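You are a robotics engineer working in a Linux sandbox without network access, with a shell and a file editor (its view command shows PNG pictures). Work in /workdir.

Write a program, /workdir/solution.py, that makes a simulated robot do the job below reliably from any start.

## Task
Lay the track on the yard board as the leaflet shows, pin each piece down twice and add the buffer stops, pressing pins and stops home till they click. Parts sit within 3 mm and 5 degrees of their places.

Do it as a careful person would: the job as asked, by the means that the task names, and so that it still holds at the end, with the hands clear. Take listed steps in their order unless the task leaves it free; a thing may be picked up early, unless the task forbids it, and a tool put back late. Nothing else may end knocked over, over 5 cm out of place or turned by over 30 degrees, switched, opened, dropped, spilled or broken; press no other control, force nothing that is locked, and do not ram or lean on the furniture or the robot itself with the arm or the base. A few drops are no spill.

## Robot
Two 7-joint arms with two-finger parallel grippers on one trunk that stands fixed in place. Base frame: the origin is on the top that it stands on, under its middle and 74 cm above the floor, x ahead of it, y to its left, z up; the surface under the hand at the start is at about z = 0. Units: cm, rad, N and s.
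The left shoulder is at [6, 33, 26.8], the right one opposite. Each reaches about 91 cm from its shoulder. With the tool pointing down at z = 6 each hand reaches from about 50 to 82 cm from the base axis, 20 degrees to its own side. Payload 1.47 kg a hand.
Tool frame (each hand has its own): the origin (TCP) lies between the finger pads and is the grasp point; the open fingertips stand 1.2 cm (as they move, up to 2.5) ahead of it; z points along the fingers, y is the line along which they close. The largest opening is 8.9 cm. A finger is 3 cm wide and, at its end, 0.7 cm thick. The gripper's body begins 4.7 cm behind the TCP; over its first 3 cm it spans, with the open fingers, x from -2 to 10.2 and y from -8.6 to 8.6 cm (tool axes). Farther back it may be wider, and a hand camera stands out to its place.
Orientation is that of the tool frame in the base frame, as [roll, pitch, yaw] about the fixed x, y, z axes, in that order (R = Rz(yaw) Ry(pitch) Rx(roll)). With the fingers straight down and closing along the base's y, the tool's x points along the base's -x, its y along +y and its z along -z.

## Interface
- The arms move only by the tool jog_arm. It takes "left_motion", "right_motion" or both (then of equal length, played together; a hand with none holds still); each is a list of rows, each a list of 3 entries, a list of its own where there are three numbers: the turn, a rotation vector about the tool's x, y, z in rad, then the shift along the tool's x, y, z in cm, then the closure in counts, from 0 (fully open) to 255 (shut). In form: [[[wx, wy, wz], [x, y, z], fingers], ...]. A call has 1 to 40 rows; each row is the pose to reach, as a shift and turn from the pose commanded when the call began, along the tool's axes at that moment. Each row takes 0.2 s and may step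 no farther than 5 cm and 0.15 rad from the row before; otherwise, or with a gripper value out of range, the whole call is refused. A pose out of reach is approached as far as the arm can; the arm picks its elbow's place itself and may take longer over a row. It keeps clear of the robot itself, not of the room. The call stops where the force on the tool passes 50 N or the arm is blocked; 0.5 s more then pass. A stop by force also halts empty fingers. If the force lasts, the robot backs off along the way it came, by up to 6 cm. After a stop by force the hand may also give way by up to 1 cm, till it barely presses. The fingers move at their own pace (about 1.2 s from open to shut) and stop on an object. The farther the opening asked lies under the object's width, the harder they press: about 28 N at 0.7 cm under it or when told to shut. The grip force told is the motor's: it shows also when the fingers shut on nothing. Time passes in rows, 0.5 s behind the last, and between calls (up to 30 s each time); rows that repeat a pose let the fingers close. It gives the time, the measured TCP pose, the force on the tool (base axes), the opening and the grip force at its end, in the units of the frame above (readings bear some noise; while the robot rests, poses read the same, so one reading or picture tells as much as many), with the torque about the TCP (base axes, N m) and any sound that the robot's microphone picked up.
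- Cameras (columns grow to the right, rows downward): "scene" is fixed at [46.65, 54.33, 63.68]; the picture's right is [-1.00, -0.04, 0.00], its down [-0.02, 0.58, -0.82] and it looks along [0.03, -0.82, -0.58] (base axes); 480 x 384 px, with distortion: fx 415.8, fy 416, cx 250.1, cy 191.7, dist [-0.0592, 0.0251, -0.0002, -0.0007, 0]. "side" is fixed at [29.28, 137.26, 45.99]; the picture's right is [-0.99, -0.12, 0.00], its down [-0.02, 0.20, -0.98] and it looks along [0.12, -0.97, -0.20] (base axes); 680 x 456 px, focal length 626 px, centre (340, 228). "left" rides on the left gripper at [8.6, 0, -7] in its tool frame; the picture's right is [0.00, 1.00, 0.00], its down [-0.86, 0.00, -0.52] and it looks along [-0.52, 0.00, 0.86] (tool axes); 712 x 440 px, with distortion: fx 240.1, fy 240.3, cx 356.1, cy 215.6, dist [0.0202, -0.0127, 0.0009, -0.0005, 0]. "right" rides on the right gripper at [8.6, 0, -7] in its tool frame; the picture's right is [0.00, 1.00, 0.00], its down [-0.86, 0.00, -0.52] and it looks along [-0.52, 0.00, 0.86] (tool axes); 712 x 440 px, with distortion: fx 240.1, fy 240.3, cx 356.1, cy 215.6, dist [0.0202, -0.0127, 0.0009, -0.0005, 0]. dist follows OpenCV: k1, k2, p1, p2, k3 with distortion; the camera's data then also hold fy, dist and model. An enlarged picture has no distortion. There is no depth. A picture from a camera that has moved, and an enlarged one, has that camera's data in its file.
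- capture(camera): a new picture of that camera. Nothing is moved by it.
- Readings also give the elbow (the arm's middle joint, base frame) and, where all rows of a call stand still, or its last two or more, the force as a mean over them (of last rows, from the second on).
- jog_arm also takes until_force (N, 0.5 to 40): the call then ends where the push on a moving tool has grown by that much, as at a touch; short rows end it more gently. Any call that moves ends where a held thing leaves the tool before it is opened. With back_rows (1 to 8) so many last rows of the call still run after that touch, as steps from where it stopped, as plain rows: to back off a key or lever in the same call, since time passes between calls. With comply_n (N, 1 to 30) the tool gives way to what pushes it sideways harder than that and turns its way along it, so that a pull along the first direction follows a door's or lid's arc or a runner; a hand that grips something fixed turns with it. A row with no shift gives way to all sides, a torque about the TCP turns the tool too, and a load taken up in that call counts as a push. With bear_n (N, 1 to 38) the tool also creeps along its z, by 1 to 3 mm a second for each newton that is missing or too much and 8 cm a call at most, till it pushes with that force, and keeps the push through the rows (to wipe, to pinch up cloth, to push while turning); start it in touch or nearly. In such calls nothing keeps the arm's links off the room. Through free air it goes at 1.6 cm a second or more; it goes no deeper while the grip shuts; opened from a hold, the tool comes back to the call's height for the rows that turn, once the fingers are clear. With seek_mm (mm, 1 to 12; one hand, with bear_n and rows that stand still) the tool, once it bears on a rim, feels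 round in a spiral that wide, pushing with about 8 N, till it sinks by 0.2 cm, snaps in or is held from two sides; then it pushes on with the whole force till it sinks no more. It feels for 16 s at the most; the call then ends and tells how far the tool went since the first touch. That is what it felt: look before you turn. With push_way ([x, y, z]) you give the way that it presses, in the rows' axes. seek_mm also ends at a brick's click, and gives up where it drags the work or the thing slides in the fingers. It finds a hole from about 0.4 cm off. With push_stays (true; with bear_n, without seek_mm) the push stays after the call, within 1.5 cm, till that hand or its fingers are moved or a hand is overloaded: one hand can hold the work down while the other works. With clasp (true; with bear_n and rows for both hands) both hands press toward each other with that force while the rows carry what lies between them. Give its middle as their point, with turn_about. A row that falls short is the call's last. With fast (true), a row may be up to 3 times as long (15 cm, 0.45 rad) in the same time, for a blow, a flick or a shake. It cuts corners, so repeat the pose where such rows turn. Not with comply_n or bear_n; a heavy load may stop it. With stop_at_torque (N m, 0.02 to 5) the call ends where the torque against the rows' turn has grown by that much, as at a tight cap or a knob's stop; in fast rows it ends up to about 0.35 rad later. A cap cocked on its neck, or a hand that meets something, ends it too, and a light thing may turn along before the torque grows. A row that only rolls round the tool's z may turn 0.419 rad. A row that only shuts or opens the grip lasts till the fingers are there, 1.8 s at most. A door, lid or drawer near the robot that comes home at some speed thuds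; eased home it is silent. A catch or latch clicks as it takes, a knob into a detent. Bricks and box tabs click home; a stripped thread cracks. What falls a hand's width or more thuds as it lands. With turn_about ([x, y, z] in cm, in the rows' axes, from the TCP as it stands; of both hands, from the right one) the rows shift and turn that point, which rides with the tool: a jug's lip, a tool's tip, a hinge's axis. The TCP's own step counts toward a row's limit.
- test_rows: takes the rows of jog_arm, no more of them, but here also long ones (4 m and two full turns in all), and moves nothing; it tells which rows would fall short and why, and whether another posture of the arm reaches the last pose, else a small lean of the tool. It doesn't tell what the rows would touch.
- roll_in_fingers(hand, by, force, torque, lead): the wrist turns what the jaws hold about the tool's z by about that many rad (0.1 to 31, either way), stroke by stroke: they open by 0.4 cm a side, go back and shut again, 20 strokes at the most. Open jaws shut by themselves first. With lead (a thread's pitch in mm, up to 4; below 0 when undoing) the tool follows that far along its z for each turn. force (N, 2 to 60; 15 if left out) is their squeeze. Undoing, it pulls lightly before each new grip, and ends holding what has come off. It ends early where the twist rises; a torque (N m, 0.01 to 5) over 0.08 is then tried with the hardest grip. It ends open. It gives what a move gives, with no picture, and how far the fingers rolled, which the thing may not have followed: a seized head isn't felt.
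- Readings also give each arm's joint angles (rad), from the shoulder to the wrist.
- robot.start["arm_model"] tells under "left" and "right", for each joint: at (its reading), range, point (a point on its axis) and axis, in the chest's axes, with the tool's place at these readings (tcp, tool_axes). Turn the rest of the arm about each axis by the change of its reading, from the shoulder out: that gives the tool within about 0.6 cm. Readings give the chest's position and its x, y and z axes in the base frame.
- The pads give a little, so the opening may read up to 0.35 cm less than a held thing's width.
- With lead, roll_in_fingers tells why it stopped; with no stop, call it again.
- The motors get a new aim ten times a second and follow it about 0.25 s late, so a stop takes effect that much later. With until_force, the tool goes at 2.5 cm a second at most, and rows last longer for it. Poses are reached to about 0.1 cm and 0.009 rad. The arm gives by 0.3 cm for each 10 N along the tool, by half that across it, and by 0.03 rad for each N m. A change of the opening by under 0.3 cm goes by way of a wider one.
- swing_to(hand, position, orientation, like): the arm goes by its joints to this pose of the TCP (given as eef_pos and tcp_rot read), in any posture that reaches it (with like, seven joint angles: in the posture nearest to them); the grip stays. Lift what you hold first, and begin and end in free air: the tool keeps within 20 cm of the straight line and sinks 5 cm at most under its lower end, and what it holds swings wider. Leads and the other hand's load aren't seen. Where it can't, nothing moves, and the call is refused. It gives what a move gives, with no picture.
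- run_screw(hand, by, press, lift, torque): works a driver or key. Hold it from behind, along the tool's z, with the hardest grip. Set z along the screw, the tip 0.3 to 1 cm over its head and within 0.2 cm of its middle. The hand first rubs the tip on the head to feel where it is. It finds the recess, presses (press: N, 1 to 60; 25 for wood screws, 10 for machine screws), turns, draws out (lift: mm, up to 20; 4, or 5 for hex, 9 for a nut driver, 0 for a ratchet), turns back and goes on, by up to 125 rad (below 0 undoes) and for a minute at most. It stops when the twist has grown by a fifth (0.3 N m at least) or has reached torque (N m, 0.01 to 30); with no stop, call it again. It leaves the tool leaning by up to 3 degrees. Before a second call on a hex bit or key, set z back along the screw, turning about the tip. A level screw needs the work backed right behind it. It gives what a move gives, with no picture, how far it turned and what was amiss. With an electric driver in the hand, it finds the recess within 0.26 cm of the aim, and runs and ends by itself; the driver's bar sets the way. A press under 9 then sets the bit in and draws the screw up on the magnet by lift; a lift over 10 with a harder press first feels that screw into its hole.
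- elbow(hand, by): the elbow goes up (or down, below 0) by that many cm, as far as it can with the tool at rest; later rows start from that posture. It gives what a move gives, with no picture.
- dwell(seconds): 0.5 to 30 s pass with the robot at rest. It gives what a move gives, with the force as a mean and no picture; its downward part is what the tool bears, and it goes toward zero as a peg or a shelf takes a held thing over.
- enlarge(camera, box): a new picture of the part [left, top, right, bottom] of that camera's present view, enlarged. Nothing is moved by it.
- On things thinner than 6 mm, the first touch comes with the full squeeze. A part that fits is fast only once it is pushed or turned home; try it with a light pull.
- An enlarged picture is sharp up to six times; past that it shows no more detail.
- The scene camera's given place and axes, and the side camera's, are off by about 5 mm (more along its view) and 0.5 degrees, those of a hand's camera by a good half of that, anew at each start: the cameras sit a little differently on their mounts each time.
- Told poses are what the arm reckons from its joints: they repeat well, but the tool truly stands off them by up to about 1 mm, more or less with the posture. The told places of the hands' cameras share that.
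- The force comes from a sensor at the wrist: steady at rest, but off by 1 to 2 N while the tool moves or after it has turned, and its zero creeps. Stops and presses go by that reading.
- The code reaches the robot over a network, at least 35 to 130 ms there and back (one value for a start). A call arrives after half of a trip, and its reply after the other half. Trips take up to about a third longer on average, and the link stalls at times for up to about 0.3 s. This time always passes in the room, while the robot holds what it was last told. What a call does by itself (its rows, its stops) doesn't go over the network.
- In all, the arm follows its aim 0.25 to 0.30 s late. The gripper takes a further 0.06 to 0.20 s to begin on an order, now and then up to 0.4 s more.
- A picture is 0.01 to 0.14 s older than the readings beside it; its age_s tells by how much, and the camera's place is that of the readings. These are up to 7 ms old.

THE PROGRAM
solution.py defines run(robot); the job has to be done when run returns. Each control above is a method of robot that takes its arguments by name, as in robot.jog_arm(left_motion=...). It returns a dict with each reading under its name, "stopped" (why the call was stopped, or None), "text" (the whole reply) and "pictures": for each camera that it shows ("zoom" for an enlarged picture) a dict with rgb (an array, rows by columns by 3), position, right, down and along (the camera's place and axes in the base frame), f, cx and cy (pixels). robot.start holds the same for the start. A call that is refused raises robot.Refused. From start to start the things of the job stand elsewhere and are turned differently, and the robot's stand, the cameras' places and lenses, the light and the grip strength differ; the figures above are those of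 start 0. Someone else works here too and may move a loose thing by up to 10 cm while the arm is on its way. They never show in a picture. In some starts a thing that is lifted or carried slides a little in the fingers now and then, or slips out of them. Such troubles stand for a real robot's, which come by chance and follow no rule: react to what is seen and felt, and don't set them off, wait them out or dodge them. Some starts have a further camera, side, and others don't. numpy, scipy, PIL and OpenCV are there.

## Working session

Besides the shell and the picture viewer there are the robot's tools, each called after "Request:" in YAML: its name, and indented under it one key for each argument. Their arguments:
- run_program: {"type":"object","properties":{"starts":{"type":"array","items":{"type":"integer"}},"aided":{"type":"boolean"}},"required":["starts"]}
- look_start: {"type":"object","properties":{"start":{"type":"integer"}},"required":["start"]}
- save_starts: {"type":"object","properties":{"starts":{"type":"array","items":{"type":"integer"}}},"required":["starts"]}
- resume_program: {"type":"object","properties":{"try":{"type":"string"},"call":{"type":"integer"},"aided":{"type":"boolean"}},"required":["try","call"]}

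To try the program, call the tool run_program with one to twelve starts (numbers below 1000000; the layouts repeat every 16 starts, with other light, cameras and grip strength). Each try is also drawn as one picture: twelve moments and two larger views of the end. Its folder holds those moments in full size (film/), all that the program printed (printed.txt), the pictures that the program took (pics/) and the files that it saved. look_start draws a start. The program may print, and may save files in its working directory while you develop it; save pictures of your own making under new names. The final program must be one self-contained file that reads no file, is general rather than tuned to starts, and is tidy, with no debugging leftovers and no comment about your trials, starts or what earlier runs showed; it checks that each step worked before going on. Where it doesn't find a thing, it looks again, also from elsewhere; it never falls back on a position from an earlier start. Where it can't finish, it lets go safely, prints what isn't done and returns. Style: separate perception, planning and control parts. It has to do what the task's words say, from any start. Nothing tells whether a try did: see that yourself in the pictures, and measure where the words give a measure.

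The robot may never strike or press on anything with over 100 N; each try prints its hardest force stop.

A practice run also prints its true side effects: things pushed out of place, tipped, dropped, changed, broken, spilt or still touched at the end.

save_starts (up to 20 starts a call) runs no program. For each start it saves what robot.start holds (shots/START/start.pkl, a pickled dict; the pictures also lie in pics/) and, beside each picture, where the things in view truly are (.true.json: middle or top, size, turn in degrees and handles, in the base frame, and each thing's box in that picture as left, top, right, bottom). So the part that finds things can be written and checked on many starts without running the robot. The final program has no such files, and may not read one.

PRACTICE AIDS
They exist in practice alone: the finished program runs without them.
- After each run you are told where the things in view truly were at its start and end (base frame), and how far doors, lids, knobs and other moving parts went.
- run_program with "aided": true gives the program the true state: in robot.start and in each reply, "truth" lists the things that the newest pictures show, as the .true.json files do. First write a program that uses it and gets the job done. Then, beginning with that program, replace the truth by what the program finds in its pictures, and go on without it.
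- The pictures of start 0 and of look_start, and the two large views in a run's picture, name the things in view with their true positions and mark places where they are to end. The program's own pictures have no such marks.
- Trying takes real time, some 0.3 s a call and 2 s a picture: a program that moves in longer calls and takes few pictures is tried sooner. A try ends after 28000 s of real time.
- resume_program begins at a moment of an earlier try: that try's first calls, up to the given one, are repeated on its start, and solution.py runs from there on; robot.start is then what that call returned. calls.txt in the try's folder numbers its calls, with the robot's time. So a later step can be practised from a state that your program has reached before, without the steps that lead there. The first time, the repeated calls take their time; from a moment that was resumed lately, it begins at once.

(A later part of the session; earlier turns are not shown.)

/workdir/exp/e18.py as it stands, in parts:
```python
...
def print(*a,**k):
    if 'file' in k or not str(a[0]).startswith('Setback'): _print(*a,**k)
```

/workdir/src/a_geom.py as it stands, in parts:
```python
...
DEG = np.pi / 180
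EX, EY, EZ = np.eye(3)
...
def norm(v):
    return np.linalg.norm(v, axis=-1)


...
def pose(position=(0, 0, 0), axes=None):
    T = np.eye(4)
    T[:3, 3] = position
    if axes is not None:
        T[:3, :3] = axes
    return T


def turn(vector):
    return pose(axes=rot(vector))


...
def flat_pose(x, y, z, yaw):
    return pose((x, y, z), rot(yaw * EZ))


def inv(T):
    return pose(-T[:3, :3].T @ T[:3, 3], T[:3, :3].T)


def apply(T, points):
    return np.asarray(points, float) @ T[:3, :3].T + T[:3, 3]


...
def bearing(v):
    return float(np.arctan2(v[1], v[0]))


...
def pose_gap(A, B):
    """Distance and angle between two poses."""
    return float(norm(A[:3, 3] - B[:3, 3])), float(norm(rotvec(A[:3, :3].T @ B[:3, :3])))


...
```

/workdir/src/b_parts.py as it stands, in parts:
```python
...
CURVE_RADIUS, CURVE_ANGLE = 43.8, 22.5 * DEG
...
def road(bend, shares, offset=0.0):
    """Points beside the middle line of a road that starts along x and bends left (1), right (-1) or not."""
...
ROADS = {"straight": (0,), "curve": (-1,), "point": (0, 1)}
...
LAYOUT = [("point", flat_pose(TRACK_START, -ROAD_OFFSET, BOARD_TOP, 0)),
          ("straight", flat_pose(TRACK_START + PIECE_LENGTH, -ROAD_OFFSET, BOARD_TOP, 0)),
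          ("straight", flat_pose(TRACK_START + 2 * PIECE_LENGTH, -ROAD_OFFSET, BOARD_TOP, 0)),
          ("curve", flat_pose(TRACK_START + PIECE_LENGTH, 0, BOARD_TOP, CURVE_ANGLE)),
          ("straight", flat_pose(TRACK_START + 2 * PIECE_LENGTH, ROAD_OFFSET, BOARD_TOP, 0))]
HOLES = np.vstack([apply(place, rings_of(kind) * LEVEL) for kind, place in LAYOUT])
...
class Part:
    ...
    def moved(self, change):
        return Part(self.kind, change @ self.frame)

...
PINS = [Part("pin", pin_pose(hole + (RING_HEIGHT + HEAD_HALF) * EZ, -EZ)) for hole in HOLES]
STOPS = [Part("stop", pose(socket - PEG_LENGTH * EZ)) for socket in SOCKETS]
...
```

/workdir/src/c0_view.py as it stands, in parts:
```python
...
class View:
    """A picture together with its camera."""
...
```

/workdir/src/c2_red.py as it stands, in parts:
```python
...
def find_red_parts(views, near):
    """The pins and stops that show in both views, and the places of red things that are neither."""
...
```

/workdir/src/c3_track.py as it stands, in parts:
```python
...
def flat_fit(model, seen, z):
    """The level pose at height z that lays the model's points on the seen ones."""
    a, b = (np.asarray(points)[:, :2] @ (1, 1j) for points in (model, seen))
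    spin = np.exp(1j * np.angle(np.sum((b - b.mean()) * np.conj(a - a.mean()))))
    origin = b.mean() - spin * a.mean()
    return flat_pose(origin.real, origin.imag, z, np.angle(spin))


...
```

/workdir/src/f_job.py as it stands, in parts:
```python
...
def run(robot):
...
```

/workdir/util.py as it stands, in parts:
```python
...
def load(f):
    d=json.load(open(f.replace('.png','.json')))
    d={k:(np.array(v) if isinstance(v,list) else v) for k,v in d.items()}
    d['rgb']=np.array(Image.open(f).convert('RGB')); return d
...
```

View /workdir/v/end.png

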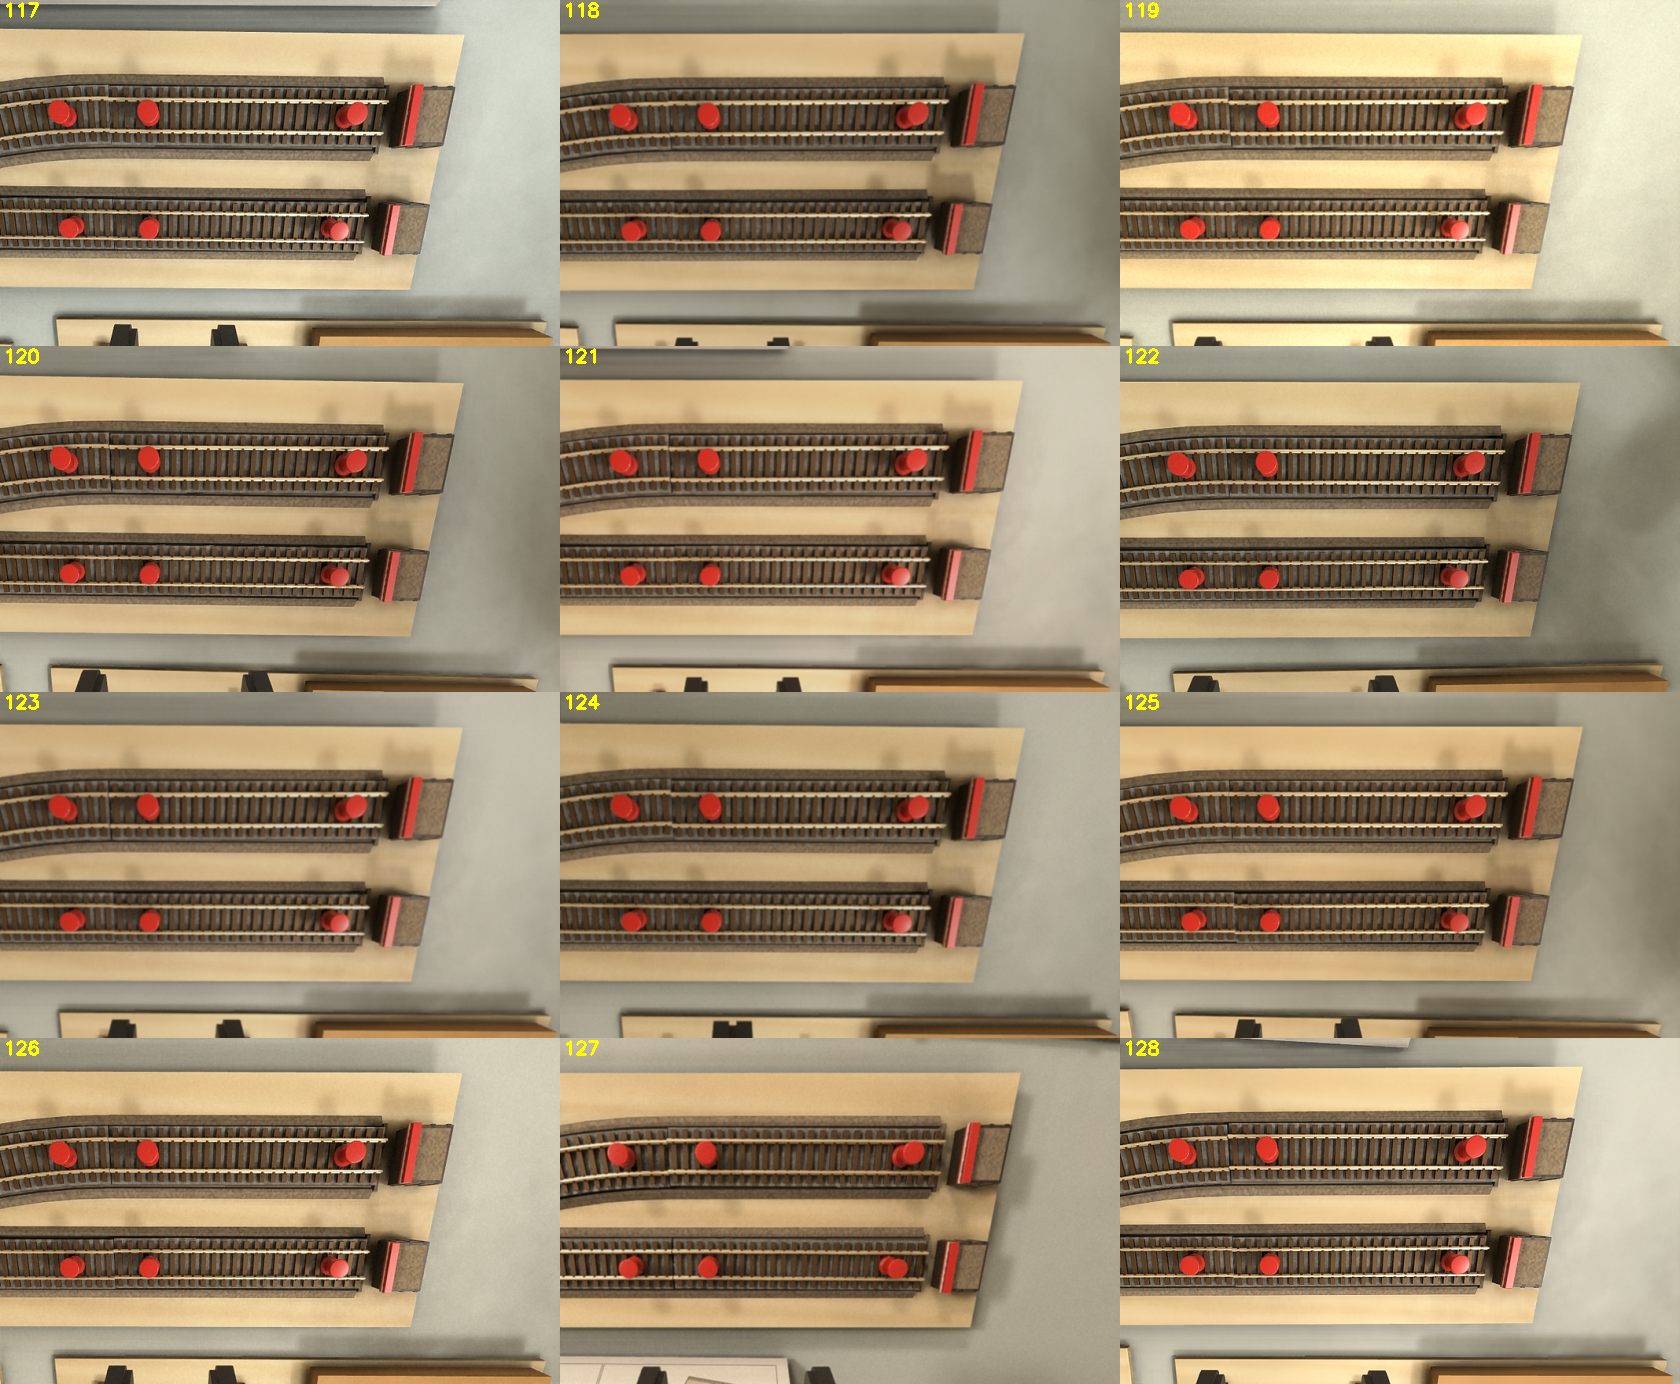

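```bash
cd /workdir && cat runs/055_start124/printed.txt; cat runs/055_start124/pics/$(ls runs/055_start124/pics | grep json | sort -n | tail -1); cat > meas.py <<'EOF'
from lib import *
import re
# board(x,y,a); point; straight(far end, back); straight; curve; straight ; pins
E={117:"47.2 -41.7 135|60.9 -52.8 135|33.8 -32.9 -45|50.4 -40.0 135|46.6 -43.9 147|38.6 -28.2 -45|51.7 -47.2 42.7 -32.3 54.6 -44.2 34.4 -24.0 66.4 -56.0 46.2 -35.8 38.0 -37.1 41.6 -40.5 29.6 -28.7 58.1 -47.7",
118:"43.6 -31.2 136|57.4 -42.3 136|30.1 -22.6 -44|46.7 -29.5 136|43.0 -33.5 147|34.8 -17.8 136|54.5 -37.1 39.0 -22.0 37.9 -30.1 30.5 -13.7 51.0 -33.7 42.5 -25.4 25.9 -18.4 34.3 -26.7 62.9 -45.4 48.1 -36.8",
119:"47.3 -41.7 135|61.0 -52.8 135|33.8 -33.0 -44|50.4 -40.0 135|46.6 -44.0 147|38.5 -28.3 -44|29.6 -28.9 41.6 -40.6 46.2 -35.9 58.1 -47.7 66.5 -56.0 51.7 -47.3 38.0 -37.2 54.6 -44.2 42.7 -32.5 34.3 -24.1",
120:"43.4 -31.2 136|57.3 -42.2 136|29.9 -22.6 -44|46.6 -29.5 136|42.8 -33.5 147|34.5 -17.9 136|62.8 -45.3 25.7 -18.5 47.9 -36.8 38.8 -22.0 30.3 -13.7 42.3 -25.4 37.8 -30.2 54.3 -37.1 34.1 -26.7 50.8 -33.7",
121:"47.2 -41.8 135|61.0 -52.9 135|33.7 -33.0 -44|50.4 -40.1 136|46.6 -44.0 147|38.4 -28.4 -45|66.5 -56.0 41.6 -40.7 58.1 -47.7 38.0 -37.2 51.7 -47.3 46.2 -35.9 29.5 -28.9 54.6 -44.2 34.2 -24.2 42.7 -32.5",
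122:"36.6 -30.9 135|50.3 -42.1 135|23.3 -22.1 -45|39.8 -29.3 135|36.0 -33.2 146|28.0 -17.5 135|47.5 -37.0 44.0 -33.5 27.4 -26.3 19.1 -17.9 41.0 -36.5 23.8 -13.3 55.8 -45.3 35.6 -25.1 31.0 -29.8 32.1 -21.6",
123:"47.3 -41.7 135|61.0 -52.8 135|33.8 -33.0 -44|50.4 -40.1 135|46.7 -44.0 146|38.6 -28.3 -45|66.5 -56.0 54.6 -44.2 51.7 -47.3 34.3 -24.1 46.2 -35.9 38.0 -37.2 29.6 -28.8 42.7 -32.4 41.6 -40.6 58.1 -47.7",
124:"47.2 -41.8 135|60.9 -52.8 135|33.7 -33.0 -44|50.4 -40.1 135|46.5 -44.0 147|38.5 -28.3 -45|29.5 -28.9 54.6 -44.2 51.6 -47.3 37.9 -37.2 66.5 -56.0 58.1 -47.7 46.1 -35.9 41.5 -40.7 42.6 -32.5 34.2 -24.2",
125:"43.5 -31.3 136|57.4 -42.2 136|29.8 -22.8 -44|46.6 -29.6 136|42.8 -33.6 147|34.6 -18.0 136|50.8 -33.7 30.3 -13.9 25.6 -18.7 62.9 -45.4 42.3 -25.5 48.0 -36.8 37.8 -30.3 54.4 -37.2 38.8 -22.1 34.1 -26.9",
126:"47.2 -41.7 135|61.0 -52.8 135|33.7 -33.0 -45|50.4 -40.0 135|46.6 -43.9 147|38.5 -28.2 -45|42.7 -32.4 51.7 -47.3 66.5 -56.0 41.6 -40.6 46.2 -35.9 29.6 -28.8 38.0 -37.1 58.1 -47.7 54.6 -44.2 34.3 -24.1",
127:"46.8 -41.6 -43|32.7 -31.1 -43|60.6 -49.9 137|43.7 -43.4 137|47.4 -39.4 -32|56.1 -54.8 137|39.4 -39.4 56.2 -45.9 48.1 -47.4 35.8 -36.1 60.4 -58.8 51.7 -50.8 42.2 -36.2 64.9 -53.9 52.5 -42.6 27.1 -28.0",
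128:"47.1 -41.8 135|60.9 -52.8 135|33.6 -33.1 -45|50.3 -40.1 136|46.6 -44.0 147|38.4 -28.4 -44|66.5 -56.0 34.1 -24.2 58.0 -47.7 54.5 -44.2 46.1 -35.9 41.5 -40.7 42.6 -32.5 37.9 -37.2 51.6 -47.3 29.4 -28.9"}
def boxmid(kind):
    pts=np.vstack([road(b,np.linspace(0,1,60),o) for b in ROADS[kind] for o in(-1.65,1.65)])
    F=turn(-CURVE_ANGLE/2*EZ) if kind=='curve' else pose()
    l=apply(inv(F),pts); return apply(F,(l.min(0)+l.max(0))/2),(-CURVE_ANGLE/2 if kind=='curve' else 0)
for s,t in E.items():
    w=[np.array(x.split(),float) for x in t.split('|')]
    B=flat_pose(*w[0][:2],0,w[0][2]*DEG); pins=np.c_[w[6].reshape(-1,2),np.full(10,2.1)]
    order=[norm(pins-h).argmin() for h in apply(B,HOLES)]; assert len(set(order))==10
    F=flat_fit(HOLES,pins[order],0); B=flat_pose(*w[0][:2],0,bearing(F[:3,0]))
    pe=norm(apply(B,HOLES)-pins[order]).max(); out=[]
    for kind,place in LAYOUT:
        m,a=boxmid(kind); P=B@place; m=apply(P,m)[:2]; a+=bearing(P[:3,0])
        q=min(w[1:6],key=lambda q:norm(q[:2]-m)); out.append((norm(q[:2]-m),abs((q[2]-a/DEG+90)%180-90)))
    d=f'runs/055_start{s}'; fs=sorted(glob.glob(d+'/pics/*_zoom.png'),key=lambda f:int(re.findall(r'(\d+)_zoom',f)[0]))[-2:]
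    V=[]
    for f in fs:
        p=json.load(open(f[:-3]+'json')); p['rgb']=np.array(Image.open(f).convert('RGB')); V.append(View(p))
    parts,doubts=find_red_parts(V,apply(B,(18,0,3)))
    sp=[p for p in parts if p.kind=='pin']; gp=np.array([min((p.moved(B).middle for p in PINS),key=lambda m:norm(m-q.middle)) for q in sp]); sm=np.array([p.middle for p in sp])
    near=np.argsort(-apply(inv(B),gp)[:,0])[:2]
    C=flat_fit(sm,gp,0); C=pose((gp-apply(C,sm))[near].mean(0))@C
    st=[]
    for p in parts:
        if p.kind=='stop':
            q=p.moved(inv(B)@C); g=min(STOPS,key=lambda g:norm(g.middle-q.middle)); st.append((np.round(10*(q.middle-g.middle),1).tolist(),round(pose_gap(q.frame,g.frame)[1]/DEG,1)))
    print(s,'pieces mm',np.round(10*np.array(out)[:,0],1),'deg %.1f'%np.array(out)[:,1].max(),'pins mm %.1f'%(10*pe),'stops',st)
EOF
python3 meas.py
```

```text
Setback: the left hand lost the pin
Setback: the left hand lost the pin
Setback: the pin has been moved
Setback: the left hand lost the pin
Setback: something popped loose
Done.
{"position": [39.25, -33.71, 27.39], "right": [-0.7146, 0.6995, 0.0021], "down": [0.6691, 0.6827, 0.2941], "along": [0.2043, 0.2115, -0.9558], "f": 468.7, "cx": 225.2, "cy": 369.1, "age_s": 0.044}117 pieces mm [1.  1.3 1.7 1.2 1. ] deg 0.7 pins mm 1.9 stops [([1.5, 0.2, -1.6], 0.4), ([1.6, 0.2, -2.3], 0.6)]
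118 pieces mm [1.2 0.6 0.9 0.5 0.5] deg 0.4 pins mm 0.9 stops [([1.4, 0.3, -1.6], 0.1), ([1.5, 0.1, -1.8], 0.0)]
119 pieces mm [0.4 0.7 0.2 0.4 0.3] deg 0.7 pins mm 0.6 stops [([1.6, 0.4, -1.2], 0.1), ([1.6, -0.3, -1.4], 0.1)]
120 pieces mm [1.6 1.3 0.5 0.4 0.8] deg 0.2 pins mm 1.1 stops [([1.5, 0.3, -1.5], 0.4), ([1.5, 0.2, -1.5], 0.7)]
121 pieces mm [1.3 1.3 0.5 1.1 1.6] deg 0.6 pins mm 1.7 stops [([1.4, 0.2, -1.1], 0.5), ([1.5, 0.1, -1.0], 0.2)]
122 pieces mm [1.2 0.9 1.5 0.8 1.6] deg 0.2 pins mm 1.4 stops [([1.8, 0.7, -1.6], 0.2), ([1.9, -0.4, -1.7], 0.1)]
123 pieces mm [0.5 0.2 1.1 0.6 0.1] deg 0.7 pins mm 0.5 stops [([1.6, -0.0, -1.2], 0.1), ([1.6, 0.1, -1.7], 0.7)]
124 pieces mm [0.5 1.3 1.9 1.  1.6] deg 0.6 pins mm 1.5 stops [([1.5, 0.2, -1.7], 0.6), ([1.4, 0.2, -1.5], 0.6)]
125 pieces mm [1.  0.4 0.9 0.7 0.8] deg 0.3 pins mm 0.7 stops [([1.3, -0.0, -0.8], 0.2), ([1.3, 0.1, -0.9], 0.4)]
126 pieces mm [1.5 1.3 1.3 1.1 0.1] deg 0.5 pins mm 1.2 stops [([1.4, 0.0, -1.2], 0.2), ([1.4, -0.1, -1.5], 0.3)]
127 pieces mm [1.4 0.9 1.  1.2 0.8] deg 0.5 pins mm 1.4 stops [([1.7, 0.0, -0.6], 0.1), ([1.6, 0.2, -0.7], 0.2)]
128 pieces mm [1.1 1.3 1.6 1.8 0.8] deg 0.5 pins mm 1.7 stops [([1.4, 0.0, -1.0], 0.1), ([1.4, -0.1, -1.0], 0.6)]
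```

```bash
cd /workdir && head -3 runs/055_start120/calls.txt; awk '$1>=715{printf "%s:%s:%s ",$1,$2,substr($4,1,3)}' runs/055_start120/calls.txt; echo; ./cshow 055_120 715 860 280
```

```text
1 10.5 s swing_to
2 12.5 s jog_arm
3 12.6 s enlarge
715:1165.2:jog 716:1166.7:jog 717:1168.1:jog 718:1169.8:swi 719:1171.5:swi 720:1171.6:enl 721:1173.0:jog 722:1173.1:enl 723:1177.6:swi 724:1180.9:swi 725:1181.0:enl 726:1183.0:jog 727:1183.1:enl 728:1185.8:swi 729:1188.2:jog 730:1188.3:enl 731:1191.2:jog 732:1192.9:jog 733:1194.5:jog 734:1196.6:swi 735:1198.6:swi 736:1200.5:swi 737:1200.6:enl 738:1203.1:jog 739:1203.9:jog 740:1205.7:jog 741:1207.7:jog 742:1208.5:jog 743:1209.9:jog 744:1211.4:jog 745:1213.7:swi 746:1215.1:jog 747:1217.1:swi 748:1221.0:jog 749:1223.5:jog 750:1224.7:jog 751:1225.8:jog 752:1227.3:swi 753:1230.5:jog 754:1234.0:jog 755:1238.5:swi 756:1241.4:swi 757:1241.5:enl 758:1242.7:jog 759:1242.8:enl 760:1245.8:swi 761:1245.8:enl 762:1247.4:jog 763:1247.5:enl 764:1252.0:swi 765:1255.1:swi 766:1257.3:jog 767:1258.1:jog 768:1258.2:enl 769:1261.1:jog 770:1262.8:jog 771:1264.4:jog 772:1266.8:swi 773:1270.8:jog 774:1273.5:jog 775:1275.0:jog 776:1276.6:jog 777:1278.8:swi 778:1279.9:jog 779:1281.9:swi 780:1285.8:jog 781:1288.2:jog 782:1289.4:jog 783:1291.2:swi 784:1291.3:enl 785:1292.5:jog 786:1292.6:enl 787:1296.9:swi 788:1299.7:swi 789:1299.8:enl 790:1301.2:jog 791:1301.3:enl 792:1305.5:swi 793:1307.3:jog 794:1307.4:enl 795:1310.3:jog 796:1312.0:jog 797:1313.6:jog 798:1315.0:swi 799:1315.1:enl 800:1317.5:jog 801:1318.4:jog 802:1319.9:jog 803:1322.0:jog 804:1322.9:jog 805:1324.3:jog 806:1325.7:jog 807:1328.0:swi 808:1331.2:swi 809:1331.3:enl 810:1332.5:jog 811:1332.7:enl 812:1342.4:swi 813:1342.5:enl 814:1343.8:jog 815:1343.8:enl 816:1349.6:swi 817:1351.7:jog 818:1352.5:jog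 819:1352.6:enl 820:1356.4:jog 821:1358.0:jog 822:1359.9:jog 823:1362.5:swi 824:1364.8:swi 825:1368.0:jog 826:1370.5:jog 827:1371.9:jog 828:1373.5:jog 829:1374.9:swi 830:1375.0:enl 831:1376.4:jog 832:1376.5:enl 833:1379.8:swi 834:1379.9:enl 835:1382.0:jog 836:1382.0:enl 837:1385.9:swi 838:1389.3:swi 839:1391.2:jog 840:1391.2:enl 841:1394.2:jog 842:1395.8:jog 843:1397.4:jog 844:1401.5:swi 845:1401.6:enl 846:1404.1:jog 847:1404.9:jog 848:1406.5:jog 849:1408.4:jog 850:1409.2:jog 851:1410.7:jog 852:1412.1:jog 853:1414.2:swi 854:1414.3:enl 855:1415.5:jog 856:1415.6:enl 857:1423.0:swi 858:1425.0:swi 859:1425.1:enl 860:1426.3:jog 861:1426.4:enl 862:1436.5:swi 863:1436.6:enl 864:1438.6:jog 865:1438.7:enl 866:1446.0:swi 
```

View /workdir/v/a.png

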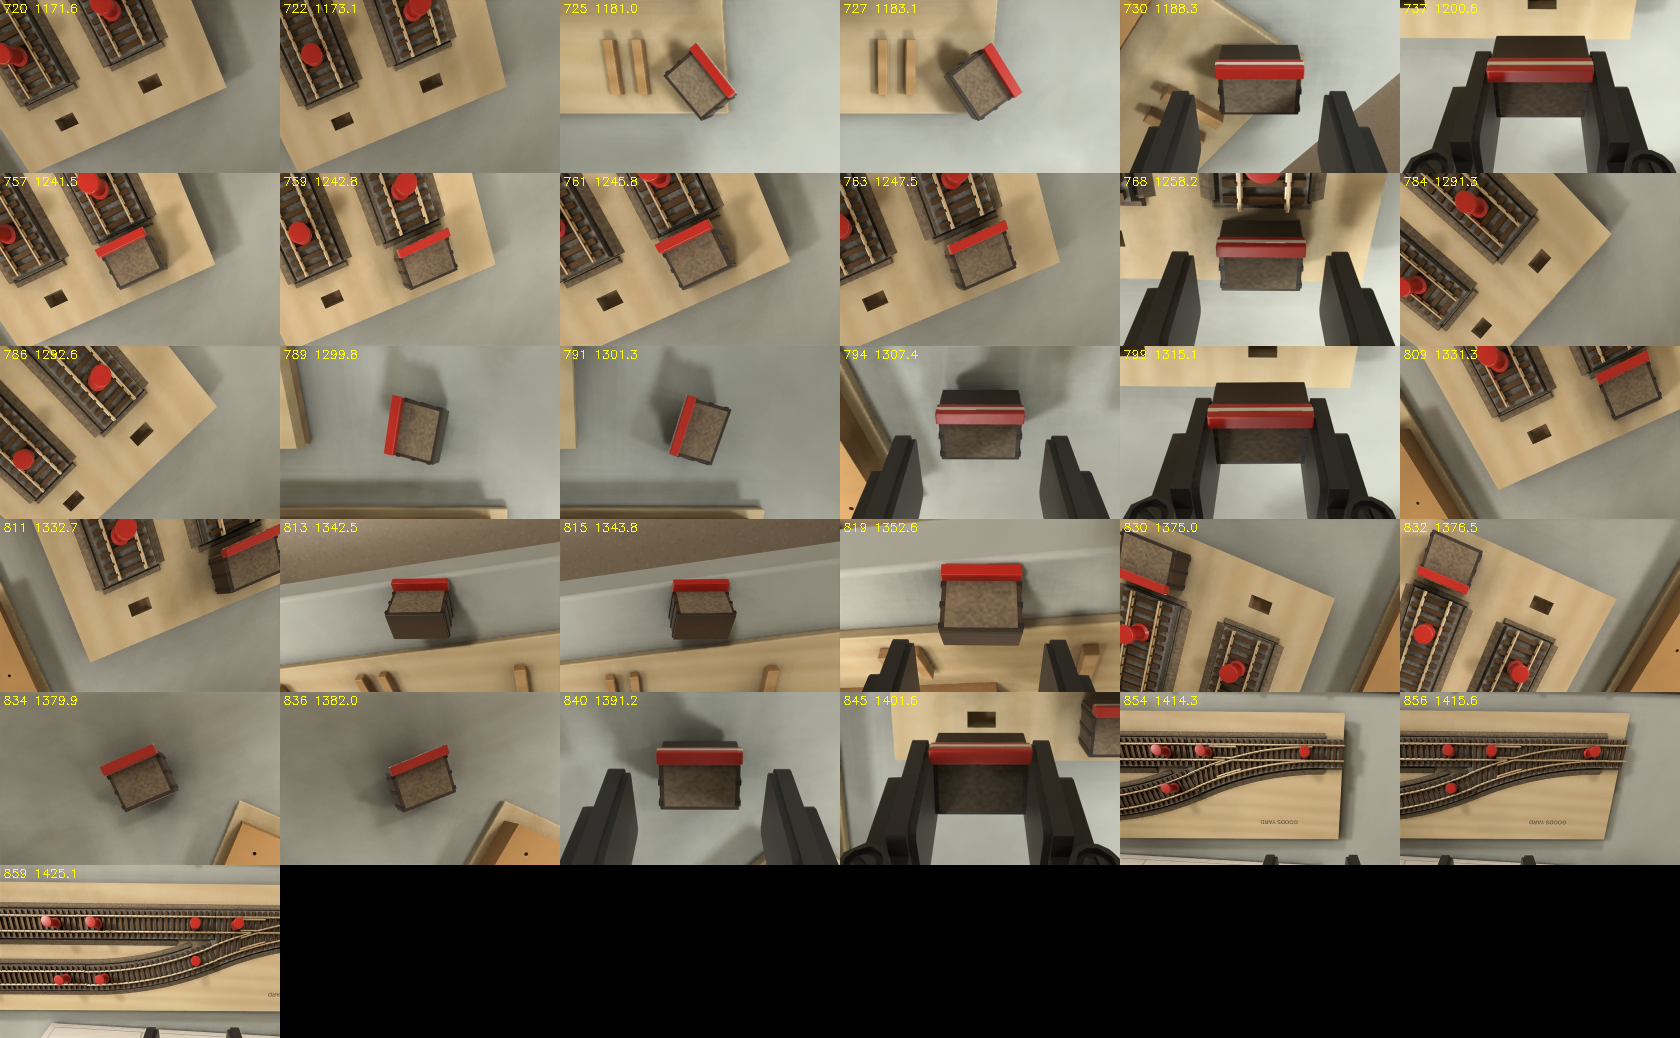

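```bash
cd /workdir && wc -l runs/055_start122/calls.txt && ./cshow 055_122 300 1100 140
```

```text
1186 runs/055_start122/calls.txt
```

View /workdir/v/a.png

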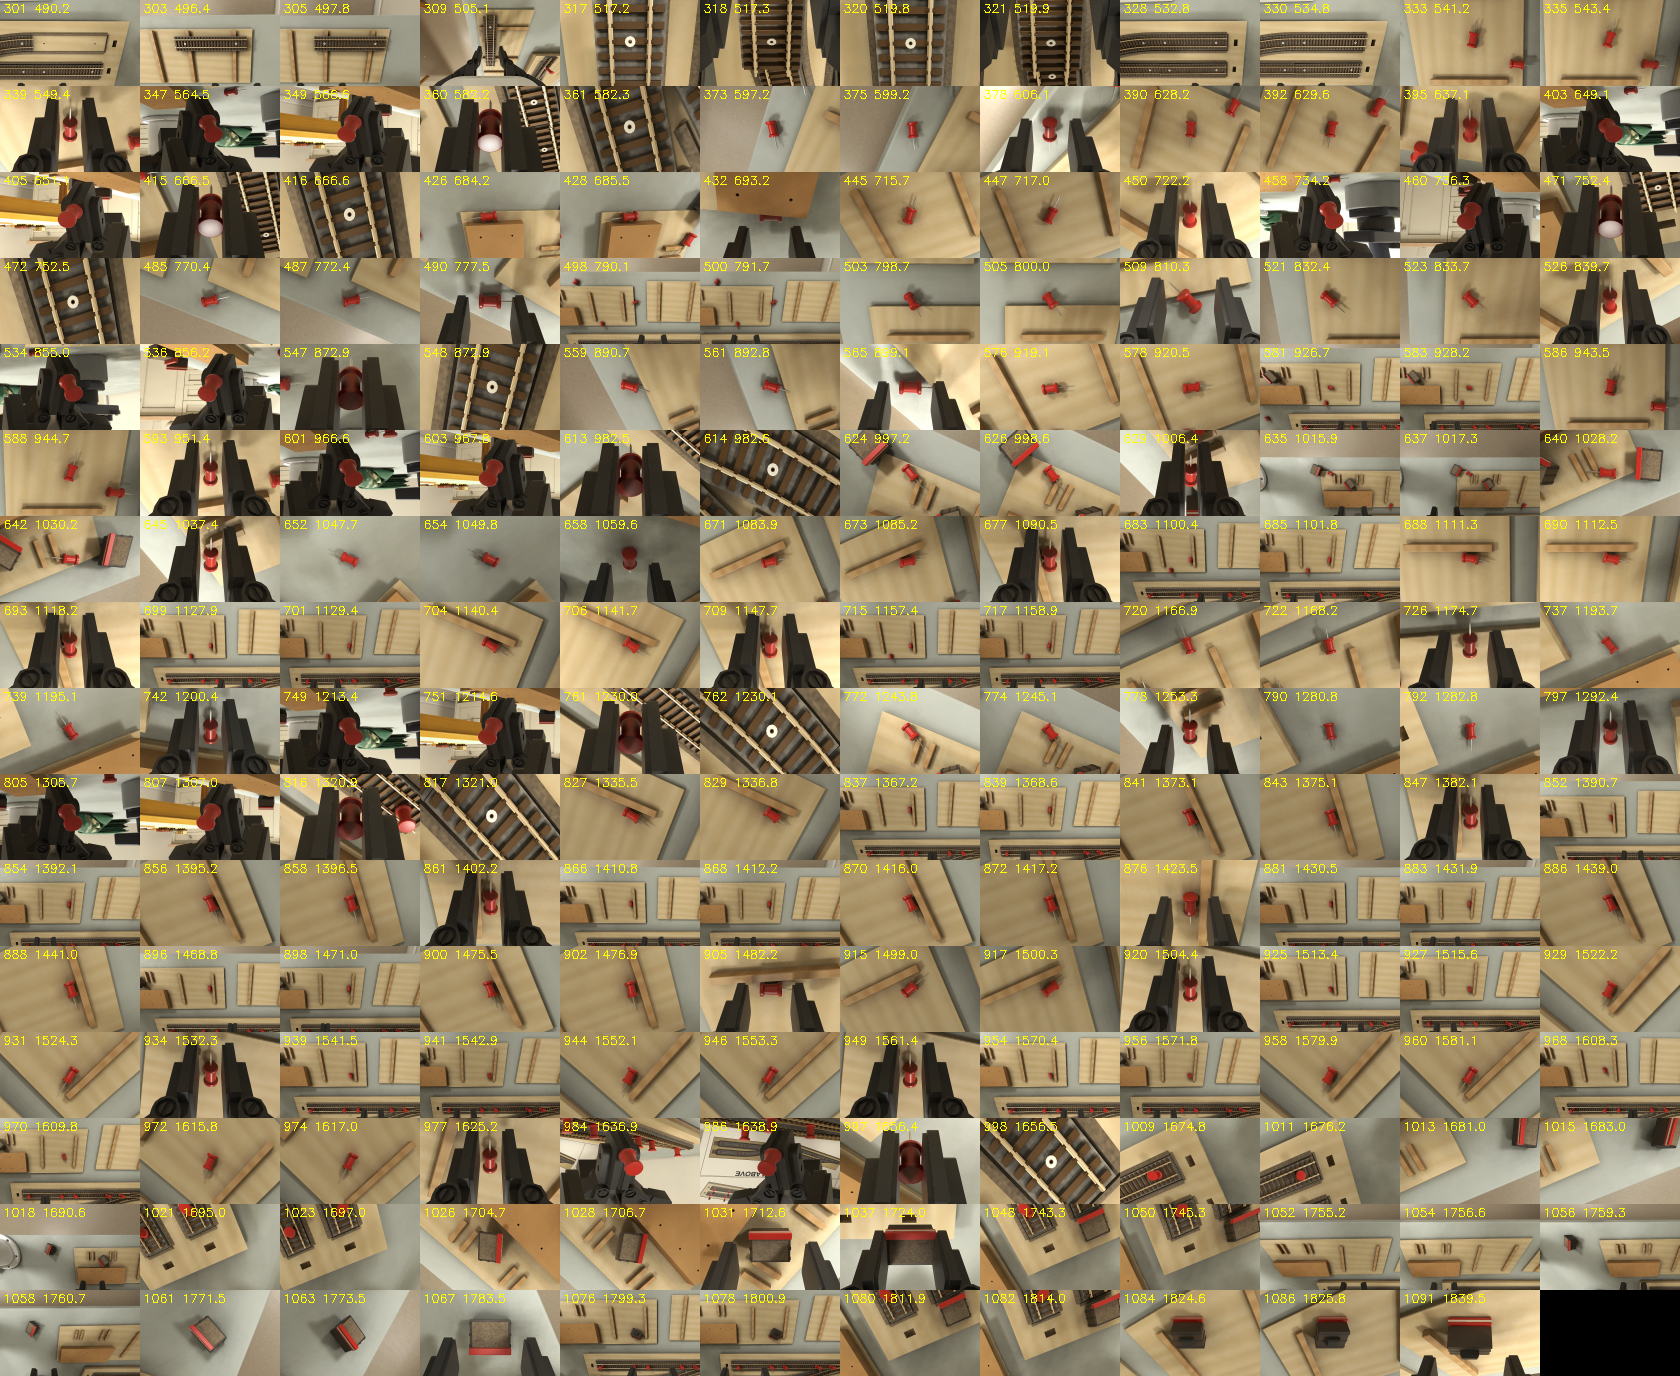

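```bash
cd /workdir && sed -n 1,215p src/d2_grasp.py
```

```text
class Relief:
    """The heights of the things on the table, as a map."""

    CELL = 0.1

    def __init__(self, bench, boxes):
        self.to_map = inv(bench @ pose((-70, -45, 0)))
        heights = np.zeros((750, 1500), np.float32)
        for points in sorted((box.corners() for box in boxes), key=lambda points: points[:, 2].max()):
            cells = np.round(apply(self.to_map, points)[:, :2] / self.CELL).astype(np.int32)
            cv2.fillConvexPoly(heights, cv2.convexHull(cells), float(points[:, 2].max()))
        self.maps = {0: heights}

    def at(self, points, margin=0.0):
        """The greatest height within that margin of each point."""
        if margin not in self.maps:
            self.maps[margin] = ndimage.maximum_filter(self.maps[0], 2 * round(margin / self.CELL) + 1)
        cells = np.round(apply(self.to_map, points)[..., :2] / self.CELL).astype(int)
        cells = np.clip(cells, 0, np.array(self.maps[0].shape[::-1]) - 1)
        return self.maps[margin][cells[..., 1], cells[..., 0]]


Grasp = collections.namedtuple("Grasp", "name tool width opening cost")


def grasps_at(name, tips, axes, width, cost):
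    """Grasps with the middle of the shut fingertips at that point, from a roomy and from a narrow opening."""
    tool = backed(pose(tips, axes), fingertip(width))
    return [Grasp(name, tool, width, width + room, cost + extra) for room, extra in ((1.4, 0), (0.7, 1))]


def needle_grasps(pin):
    """Ways to hold a lying pin by its needle, with the head standing out on the side away from the camera."""
    axis = pin.frame[:3, 2]
    if not -0.3 < axis[2] < 0.75:
        return []
    axes = axes_from(axis[2] * axis - EZ, axis)
    return [grasp for depth, cost in ((0.48, 0), (0.33, 1.5)) for gap in (0.2, 0.5) for grasp in grasps_at(
        "needle", pin.middle + axes @ (HEAD_HALF + gap + FINGER_HALF, 0, depth), axes, 0.14, cost + 3 * (gap - 0.2))]


def top_grasps(pin, depth=HEAD_GRIP):
    """Ways to hold a pin that stands on its needle, with the fingertips that far under the middle of its head."""
    axis = pin.frame[:3, 2]
    if axis[2] > -0.9:
        return []
    return [grasp for yaw in compass(12) for grasp in grasps_at(
        "top", pin.middle + depth * axis, axes_from(axis, heading(yaw)), 2 * HEAD_RADIUS, 0)]


def pinches(pin, axes):
    """Grasps with these tool axes that get a bite on both sides of a pin's head and keep off its needle.

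    One costs the more, the higher and the steeper the pin would still be when it is let go over the table.
    """
    def cover(points):
        return np.minimum(FINGER_HALF - 0.1 - np.abs(points[:, 0] - offset), depth - points[:, 2]).max(initial=-1)

    to_tool = pin.frame[:3, :3].T @ axes
    head, needle = np.vstack(HEAD_SOLIDS) @ to_tool, np.outer(np.linspace(HEAD_HALF, NEEDLE_END, 16), to_tool[2])
    half, slant = head[:, 1].max(), np.arcsin(min(abs(to_tool[2, 1]), 1))
    sides = [head[side * head[:, 1] > half - 0.03] for side in (1, -1)]
    needle = needle[np.abs(needle[:, 1]) > half + 0.05]
    down, grasps = setting_way(Part("pin", pose(axes=to_tool.T))), []
    steepness = max(0, abs(down @ to_tool[2]) - 0.2)
    for depth, offset in itertools.product((0.45, 0.28, 0.1, -0.05, -0.17), np.arange(-7, 8) * 0.25):
        bite = min(0.6, *map(cover, sides))
        if bite > 0.12 and cover(needle) < -0.16:
            drop = max(0, down @ (offset, 0, depth) + np.abs(down) @ (FINGER_HALF, half + 0.7, 0) - (head @ down).max())
            cost = 14 * (0.6 - bite) + 1.2 * offset ** 2 + 5 * np.sin(2 * slant) + 6 * drop + 12 * steepness
            grasps += grasps_at("move", pin.middle + axes @ (offset, 0, depth), axes, 2 * half, cost)
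    return grasps


def head_grasps(pin, relief):
    """Ways to lift a pin by its head: for each way to point the tool, the best one that has room."""
    chosen = []
    for yaw, tilt in itertools.product(bearing(pin.frame[:3, 2]) + compass(16), (0, 20, -20, 40, -35, 55)):
        best, least = [], np.inf
        for grasp in sorted(pinches(pin, pointing_down(yaw, tilt * DEG)), key=lambda grasp: grasp.cost):
            cost = grasp.cost + tightness(grasp, relief) if grasp.cost < least else np.inf
            if cost < least:
                best, least = [grasp._replace(cost=grasp.cost + abs(tilt) / 15)], cost
        chosen += best
    return chosen


def stop_grasps(stop):
    """Ways to hold a stop: across its width with the beam toward the camera to fit it, or anyhow to move it."""
    grasps, axes = [], stop.frame[:3, :3]
    if axes[2, 2] > 0.999:
        for tilt, offset, height in itertools.product((0, 15, -15), (0, 0.6, -0.6), (1.0, 1.5)):
            tips = apply(stop.frame, (offset, 0, height + FINGER_HALF * np.sin(abs(tilt) * DEG)))
            cost = abs(tilt) / 10 + abs(offset) + 3 * (height - 1)
            grasps += grasps_at("fit", tips, axes @ pointing_down(np.pi, tilt * DEG), STOP_WIDTH, cost)
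    middle = apply(stop.frame, 1.45 * EZ)
    variants = list(itertools.product((-1, 1), (0, 25, 45, -25), (0, 0.8, -0.8), (0.5, 0, -0.4)))
    for closing, width, extra in ((axes[:, 1], STOP_WIDTH, 0), (axes[:, 0], 2.5, 3)):
        if abs(closing[2]) < 0.6:
            for side, tilt, offset, depth in variants:
                tool = axes_from(closing[2] * closing - EZ, side * np.cross(EZ, closing)) @ rot(tilt * DEG * EY)
                still_off = angle_between(setting_way(stop.moved(inv(pose(axes=tool)))), -axes[:, 2] @ tool)
                cost = 8 + extra + abs(tilt) / 25 + abs(offset) - 3 * depth + 6 * still_off
                grasps += grasps_at("move", middle + tool @ (offset, 0, depth), tool, width, cost)
    return grasps


def piece_grasps(piece):
    """Ways to hold a track piece by its ballast, on the board also by its rails, so that the camera sees both rings."""
    bend, grasps = ROADS[piece.kind][0], []
    best, lengths = (4.0, (4.0, 4.6, 5.2)) if piece.kind == "point" else (8.4, np.arange(3.4, 13.5))
    holds = [("fit", TRACK_WIDTH, 0.38, tilt, (tilt / 9) ** 2) for tilt in (0, 7, 14, 21, 28)]
    if piece.middle[2] > BOARD_TOP + 0.5:
        holds.append(("rails", RAILS_WIDTH, 0.88, 0, 14))
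    for length, back, (name, width, height, tilt, cost) in itertools.product(lengths, (0, np.pi), holds):
        share = length / PIECE_LENGTH
        extra = (length + FINGER_HALF) ** 2 / (2 * CURVE_RADIUS) if piece.kind == "point" else 0.0
        tips = road(bend, share, extra / 2) + (height + FINGER_HALF * np.sin(tilt * DEG)) * EZ
        axes = piece.frame[:3, :3] @ pointing_down(bend * CURVE_ANGLE * share + back, tilt * DEG)
        for grasp in grasps_at(name, apply(piece.frame, tips), axes, width + extra, cost + 0.25 * abs(length - best)):
            sight = apply(inv(grasp.tool) @ piece.frame, rings_of(piece.kind)) - CAMERA_PLACE
            angles = np.arctan2(-sight[:, 0], sight[:, 2])
            if -6.5 * DEG < angles.min() and angles.max() < 65 * DEG:
                grasps.append(grasp)
    return grasps


def alike(grasp, other):
    """Whether two grasps are of one sort and close along much the same line."""
    return other is not None and grasp.name == other.name and abs(grasp.tool[:3, 1] @ other.tool[:3, 1]) > 0.95


@functools.lru_cache
def finger_undersides(width, opening):
    """Points under all that the fingers sweep as they shut from that opening, in the tool frame."""
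    tip, points = max(fingertip(width), fingertip(opening)), []
    for half, thickness, back in ((FINGER_HALF - 0.05, 0.72, 0), (1.1, 1.45, 1.0), (1.6, 2.2, 3.6)):
        points += [(x, side * y, tip - back) for x in np.linspace(-half, half, 13) for side in (-1, 1)
                   for y in np.linspace(width / 2, opening / 2 + thickness, 6)]
    return np.array(points + [(x, side * (opening / 2 + y), tip - back) for x in (-FINGER_HALF, FINGER_HALF)
                              for side in (-1, 1) for y in (0, 0.7) for back in np.arange(0.4, 3, 0.4)])


def hand_is_clear(relief, tool, opening):
    """Whether the gripper's body and camera stay over the things on the table."""
    spheres = hand_spheres(opening)
    spheres = spheres[spheres[:, 2] < -3]
    centres = apply(tool, spheres[:, :3])
    return np.all(centres[:, 2] - spheres[:, 3] > relief.at(centres, 2.0) + 0.3)


def tightness(grasp, relief):
    """A cost that grows as the room for the hand shrinks; infinite where there is none."""
    points, cost = apply(grasp.tool, finger_undersides(grasp.width, grasp.opening)), np.inf
    for margin, price in ((0, 7), (0.1, 3), (0.3, 0.7), (0.6, 0)):
        if np.any(points[:, 2] < relief.at(points, margin) + 0.04):
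            break
        cost = price
    return cost if np.isfinite(cost) and hand_is_clear(relief, grasp.tool, grasp.opening) else np.inf


def pushing_chains(part, bench, relief):
    """Ways for shut fingertips to come down behind a hemmed-in part and push it to where there is more room.

    Returns the chains of poses and their costs.
    """
    height = min(relief.at(part.middle) + 0.8, part.middle[2] + 0.3)
    outline = part.corners()[part.corners()[:, 2] > height - 0.05] - part.middle
    surround = np.array([radius * heading(angle) for radius in (1.2, 2, 2.8) for angle in compass(16)])
    chains, costs = [], []
    for angle, length in itertools.product(bearing(bench[:3, 0]) + compass(8), (3, 5, 7)):
        way, side = heading(angle), heading(angle + np.pi / 2)
        shifts = np.outer(np.linspace(0, length, 2 * length), way)
        end = part.middle + shifts[-1]
        if relief.at(part.middle + shifts, 0.3).max() > height - 0.6 or apply(inv(bench), end)[1] < -24:
            continue
        crowding = np.maximum(relief.at(end + surround) - relief.at(end) - 0.7, 0).mean()
        for yaw, aside in itertools.product(compass(4), np.linspace(-1, 1, 27)):
            axes = pointing_down(angle + yaw)
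            behind = (outline @ way).min() - np.abs(way @ axes) @ (FINGER_HALF, 0.72, 0) - 0.3
            tool = backed(pose(part.middle * LEVEL + behind * way + aside * side + height * EZ, axes), fingertip(0))
            cost = max(tightness(Grasp("push", pose(shift) @ tool, 0, 0, 0), relief) for shift in shifts[::-2])
            if np.isfinite(cost + tightness(Grasp("push", tool, 0, 0, 0), relief)):
                chains.append([*approach(tool, 0), pose(shifts[-1]) @ tool])
                costs.append(cost + 20 * crowding + 0.2 * length + 2 * abs(aside))
    return chains, np.array(costs)


def touching_poses(spot, yaws):
    """Poses with shut fingertips straight down on that spot."""
    return [backed(pose(spot, pointing_down(yaw)), fingertip(0)) for yaw in yaws]


def places_of(goal):
    """The frames in which a part fills its place; a straight may lie either way round."""
    return [goal.frame] + [goal.frame @ flat_pose(PIECE_LENGTH, 0, 0, np.pi)] * (goal.kind == "straight")


def neighbours(part, others, gap):
    """Those of the others that come within that gap of the part, the nearest first."""
    gaps = [distance_to(part.boxes(), other.corners()).min() for other in others]
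    return [others[k] for k in np.argsort(gaps) if gaps[k] < gap and others[k] is not part]


def lowest_point(tool, opening, load=None):
    """The height of the lowest point of the fingers and their load."""
    points = corners((-FINGER_HALF, -opening / 2 - 0.7, 0), (FINGER_HALF, opening / 2 + 0.7, fingertip(opening)))
    if load is not None:
        shape = np.vstack([*HEAD_SOLIDS, NEEDLE_END * EZ])
        points = np.vstack([points, apply(load.frame, shape) if load.kind == "pin" else load.corners()])
    return apply(tool, points)[:, 2].min()


def approach(tool, opening, load=None):
    """The way down to this pose, from the height at which the hand is carried about."""
```

```bash
cd /workdir && cat > cv.py <<'EOF'
from lib import *
import re
def cviews(run,nums=None):
    d='runs/'+run.replace('_','_start')
    calls=[l.split() for l in open(d+'/calls.txt') if l[0].isdigit()]
    pc=[int(c[0]) for c in calls if c[3]=='enlarge']
    fs=sorted(glob.glob(d+'/pics/*_zoom.png'),key=lambda f:int(re.findall(r'(\d+)_zoom',f)[0])); V={}
    for n,f in zip(pc,fs):
        if nums is None or n in nums:
            p=json.load(open(f[:-3]+'json')); p['rgb']=np.array(Image.open(f).convert('RGB')); V[n]=View(p)
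    return V
EOF
./cshow 055_122 1 130 280
```

```text
(no output)
```

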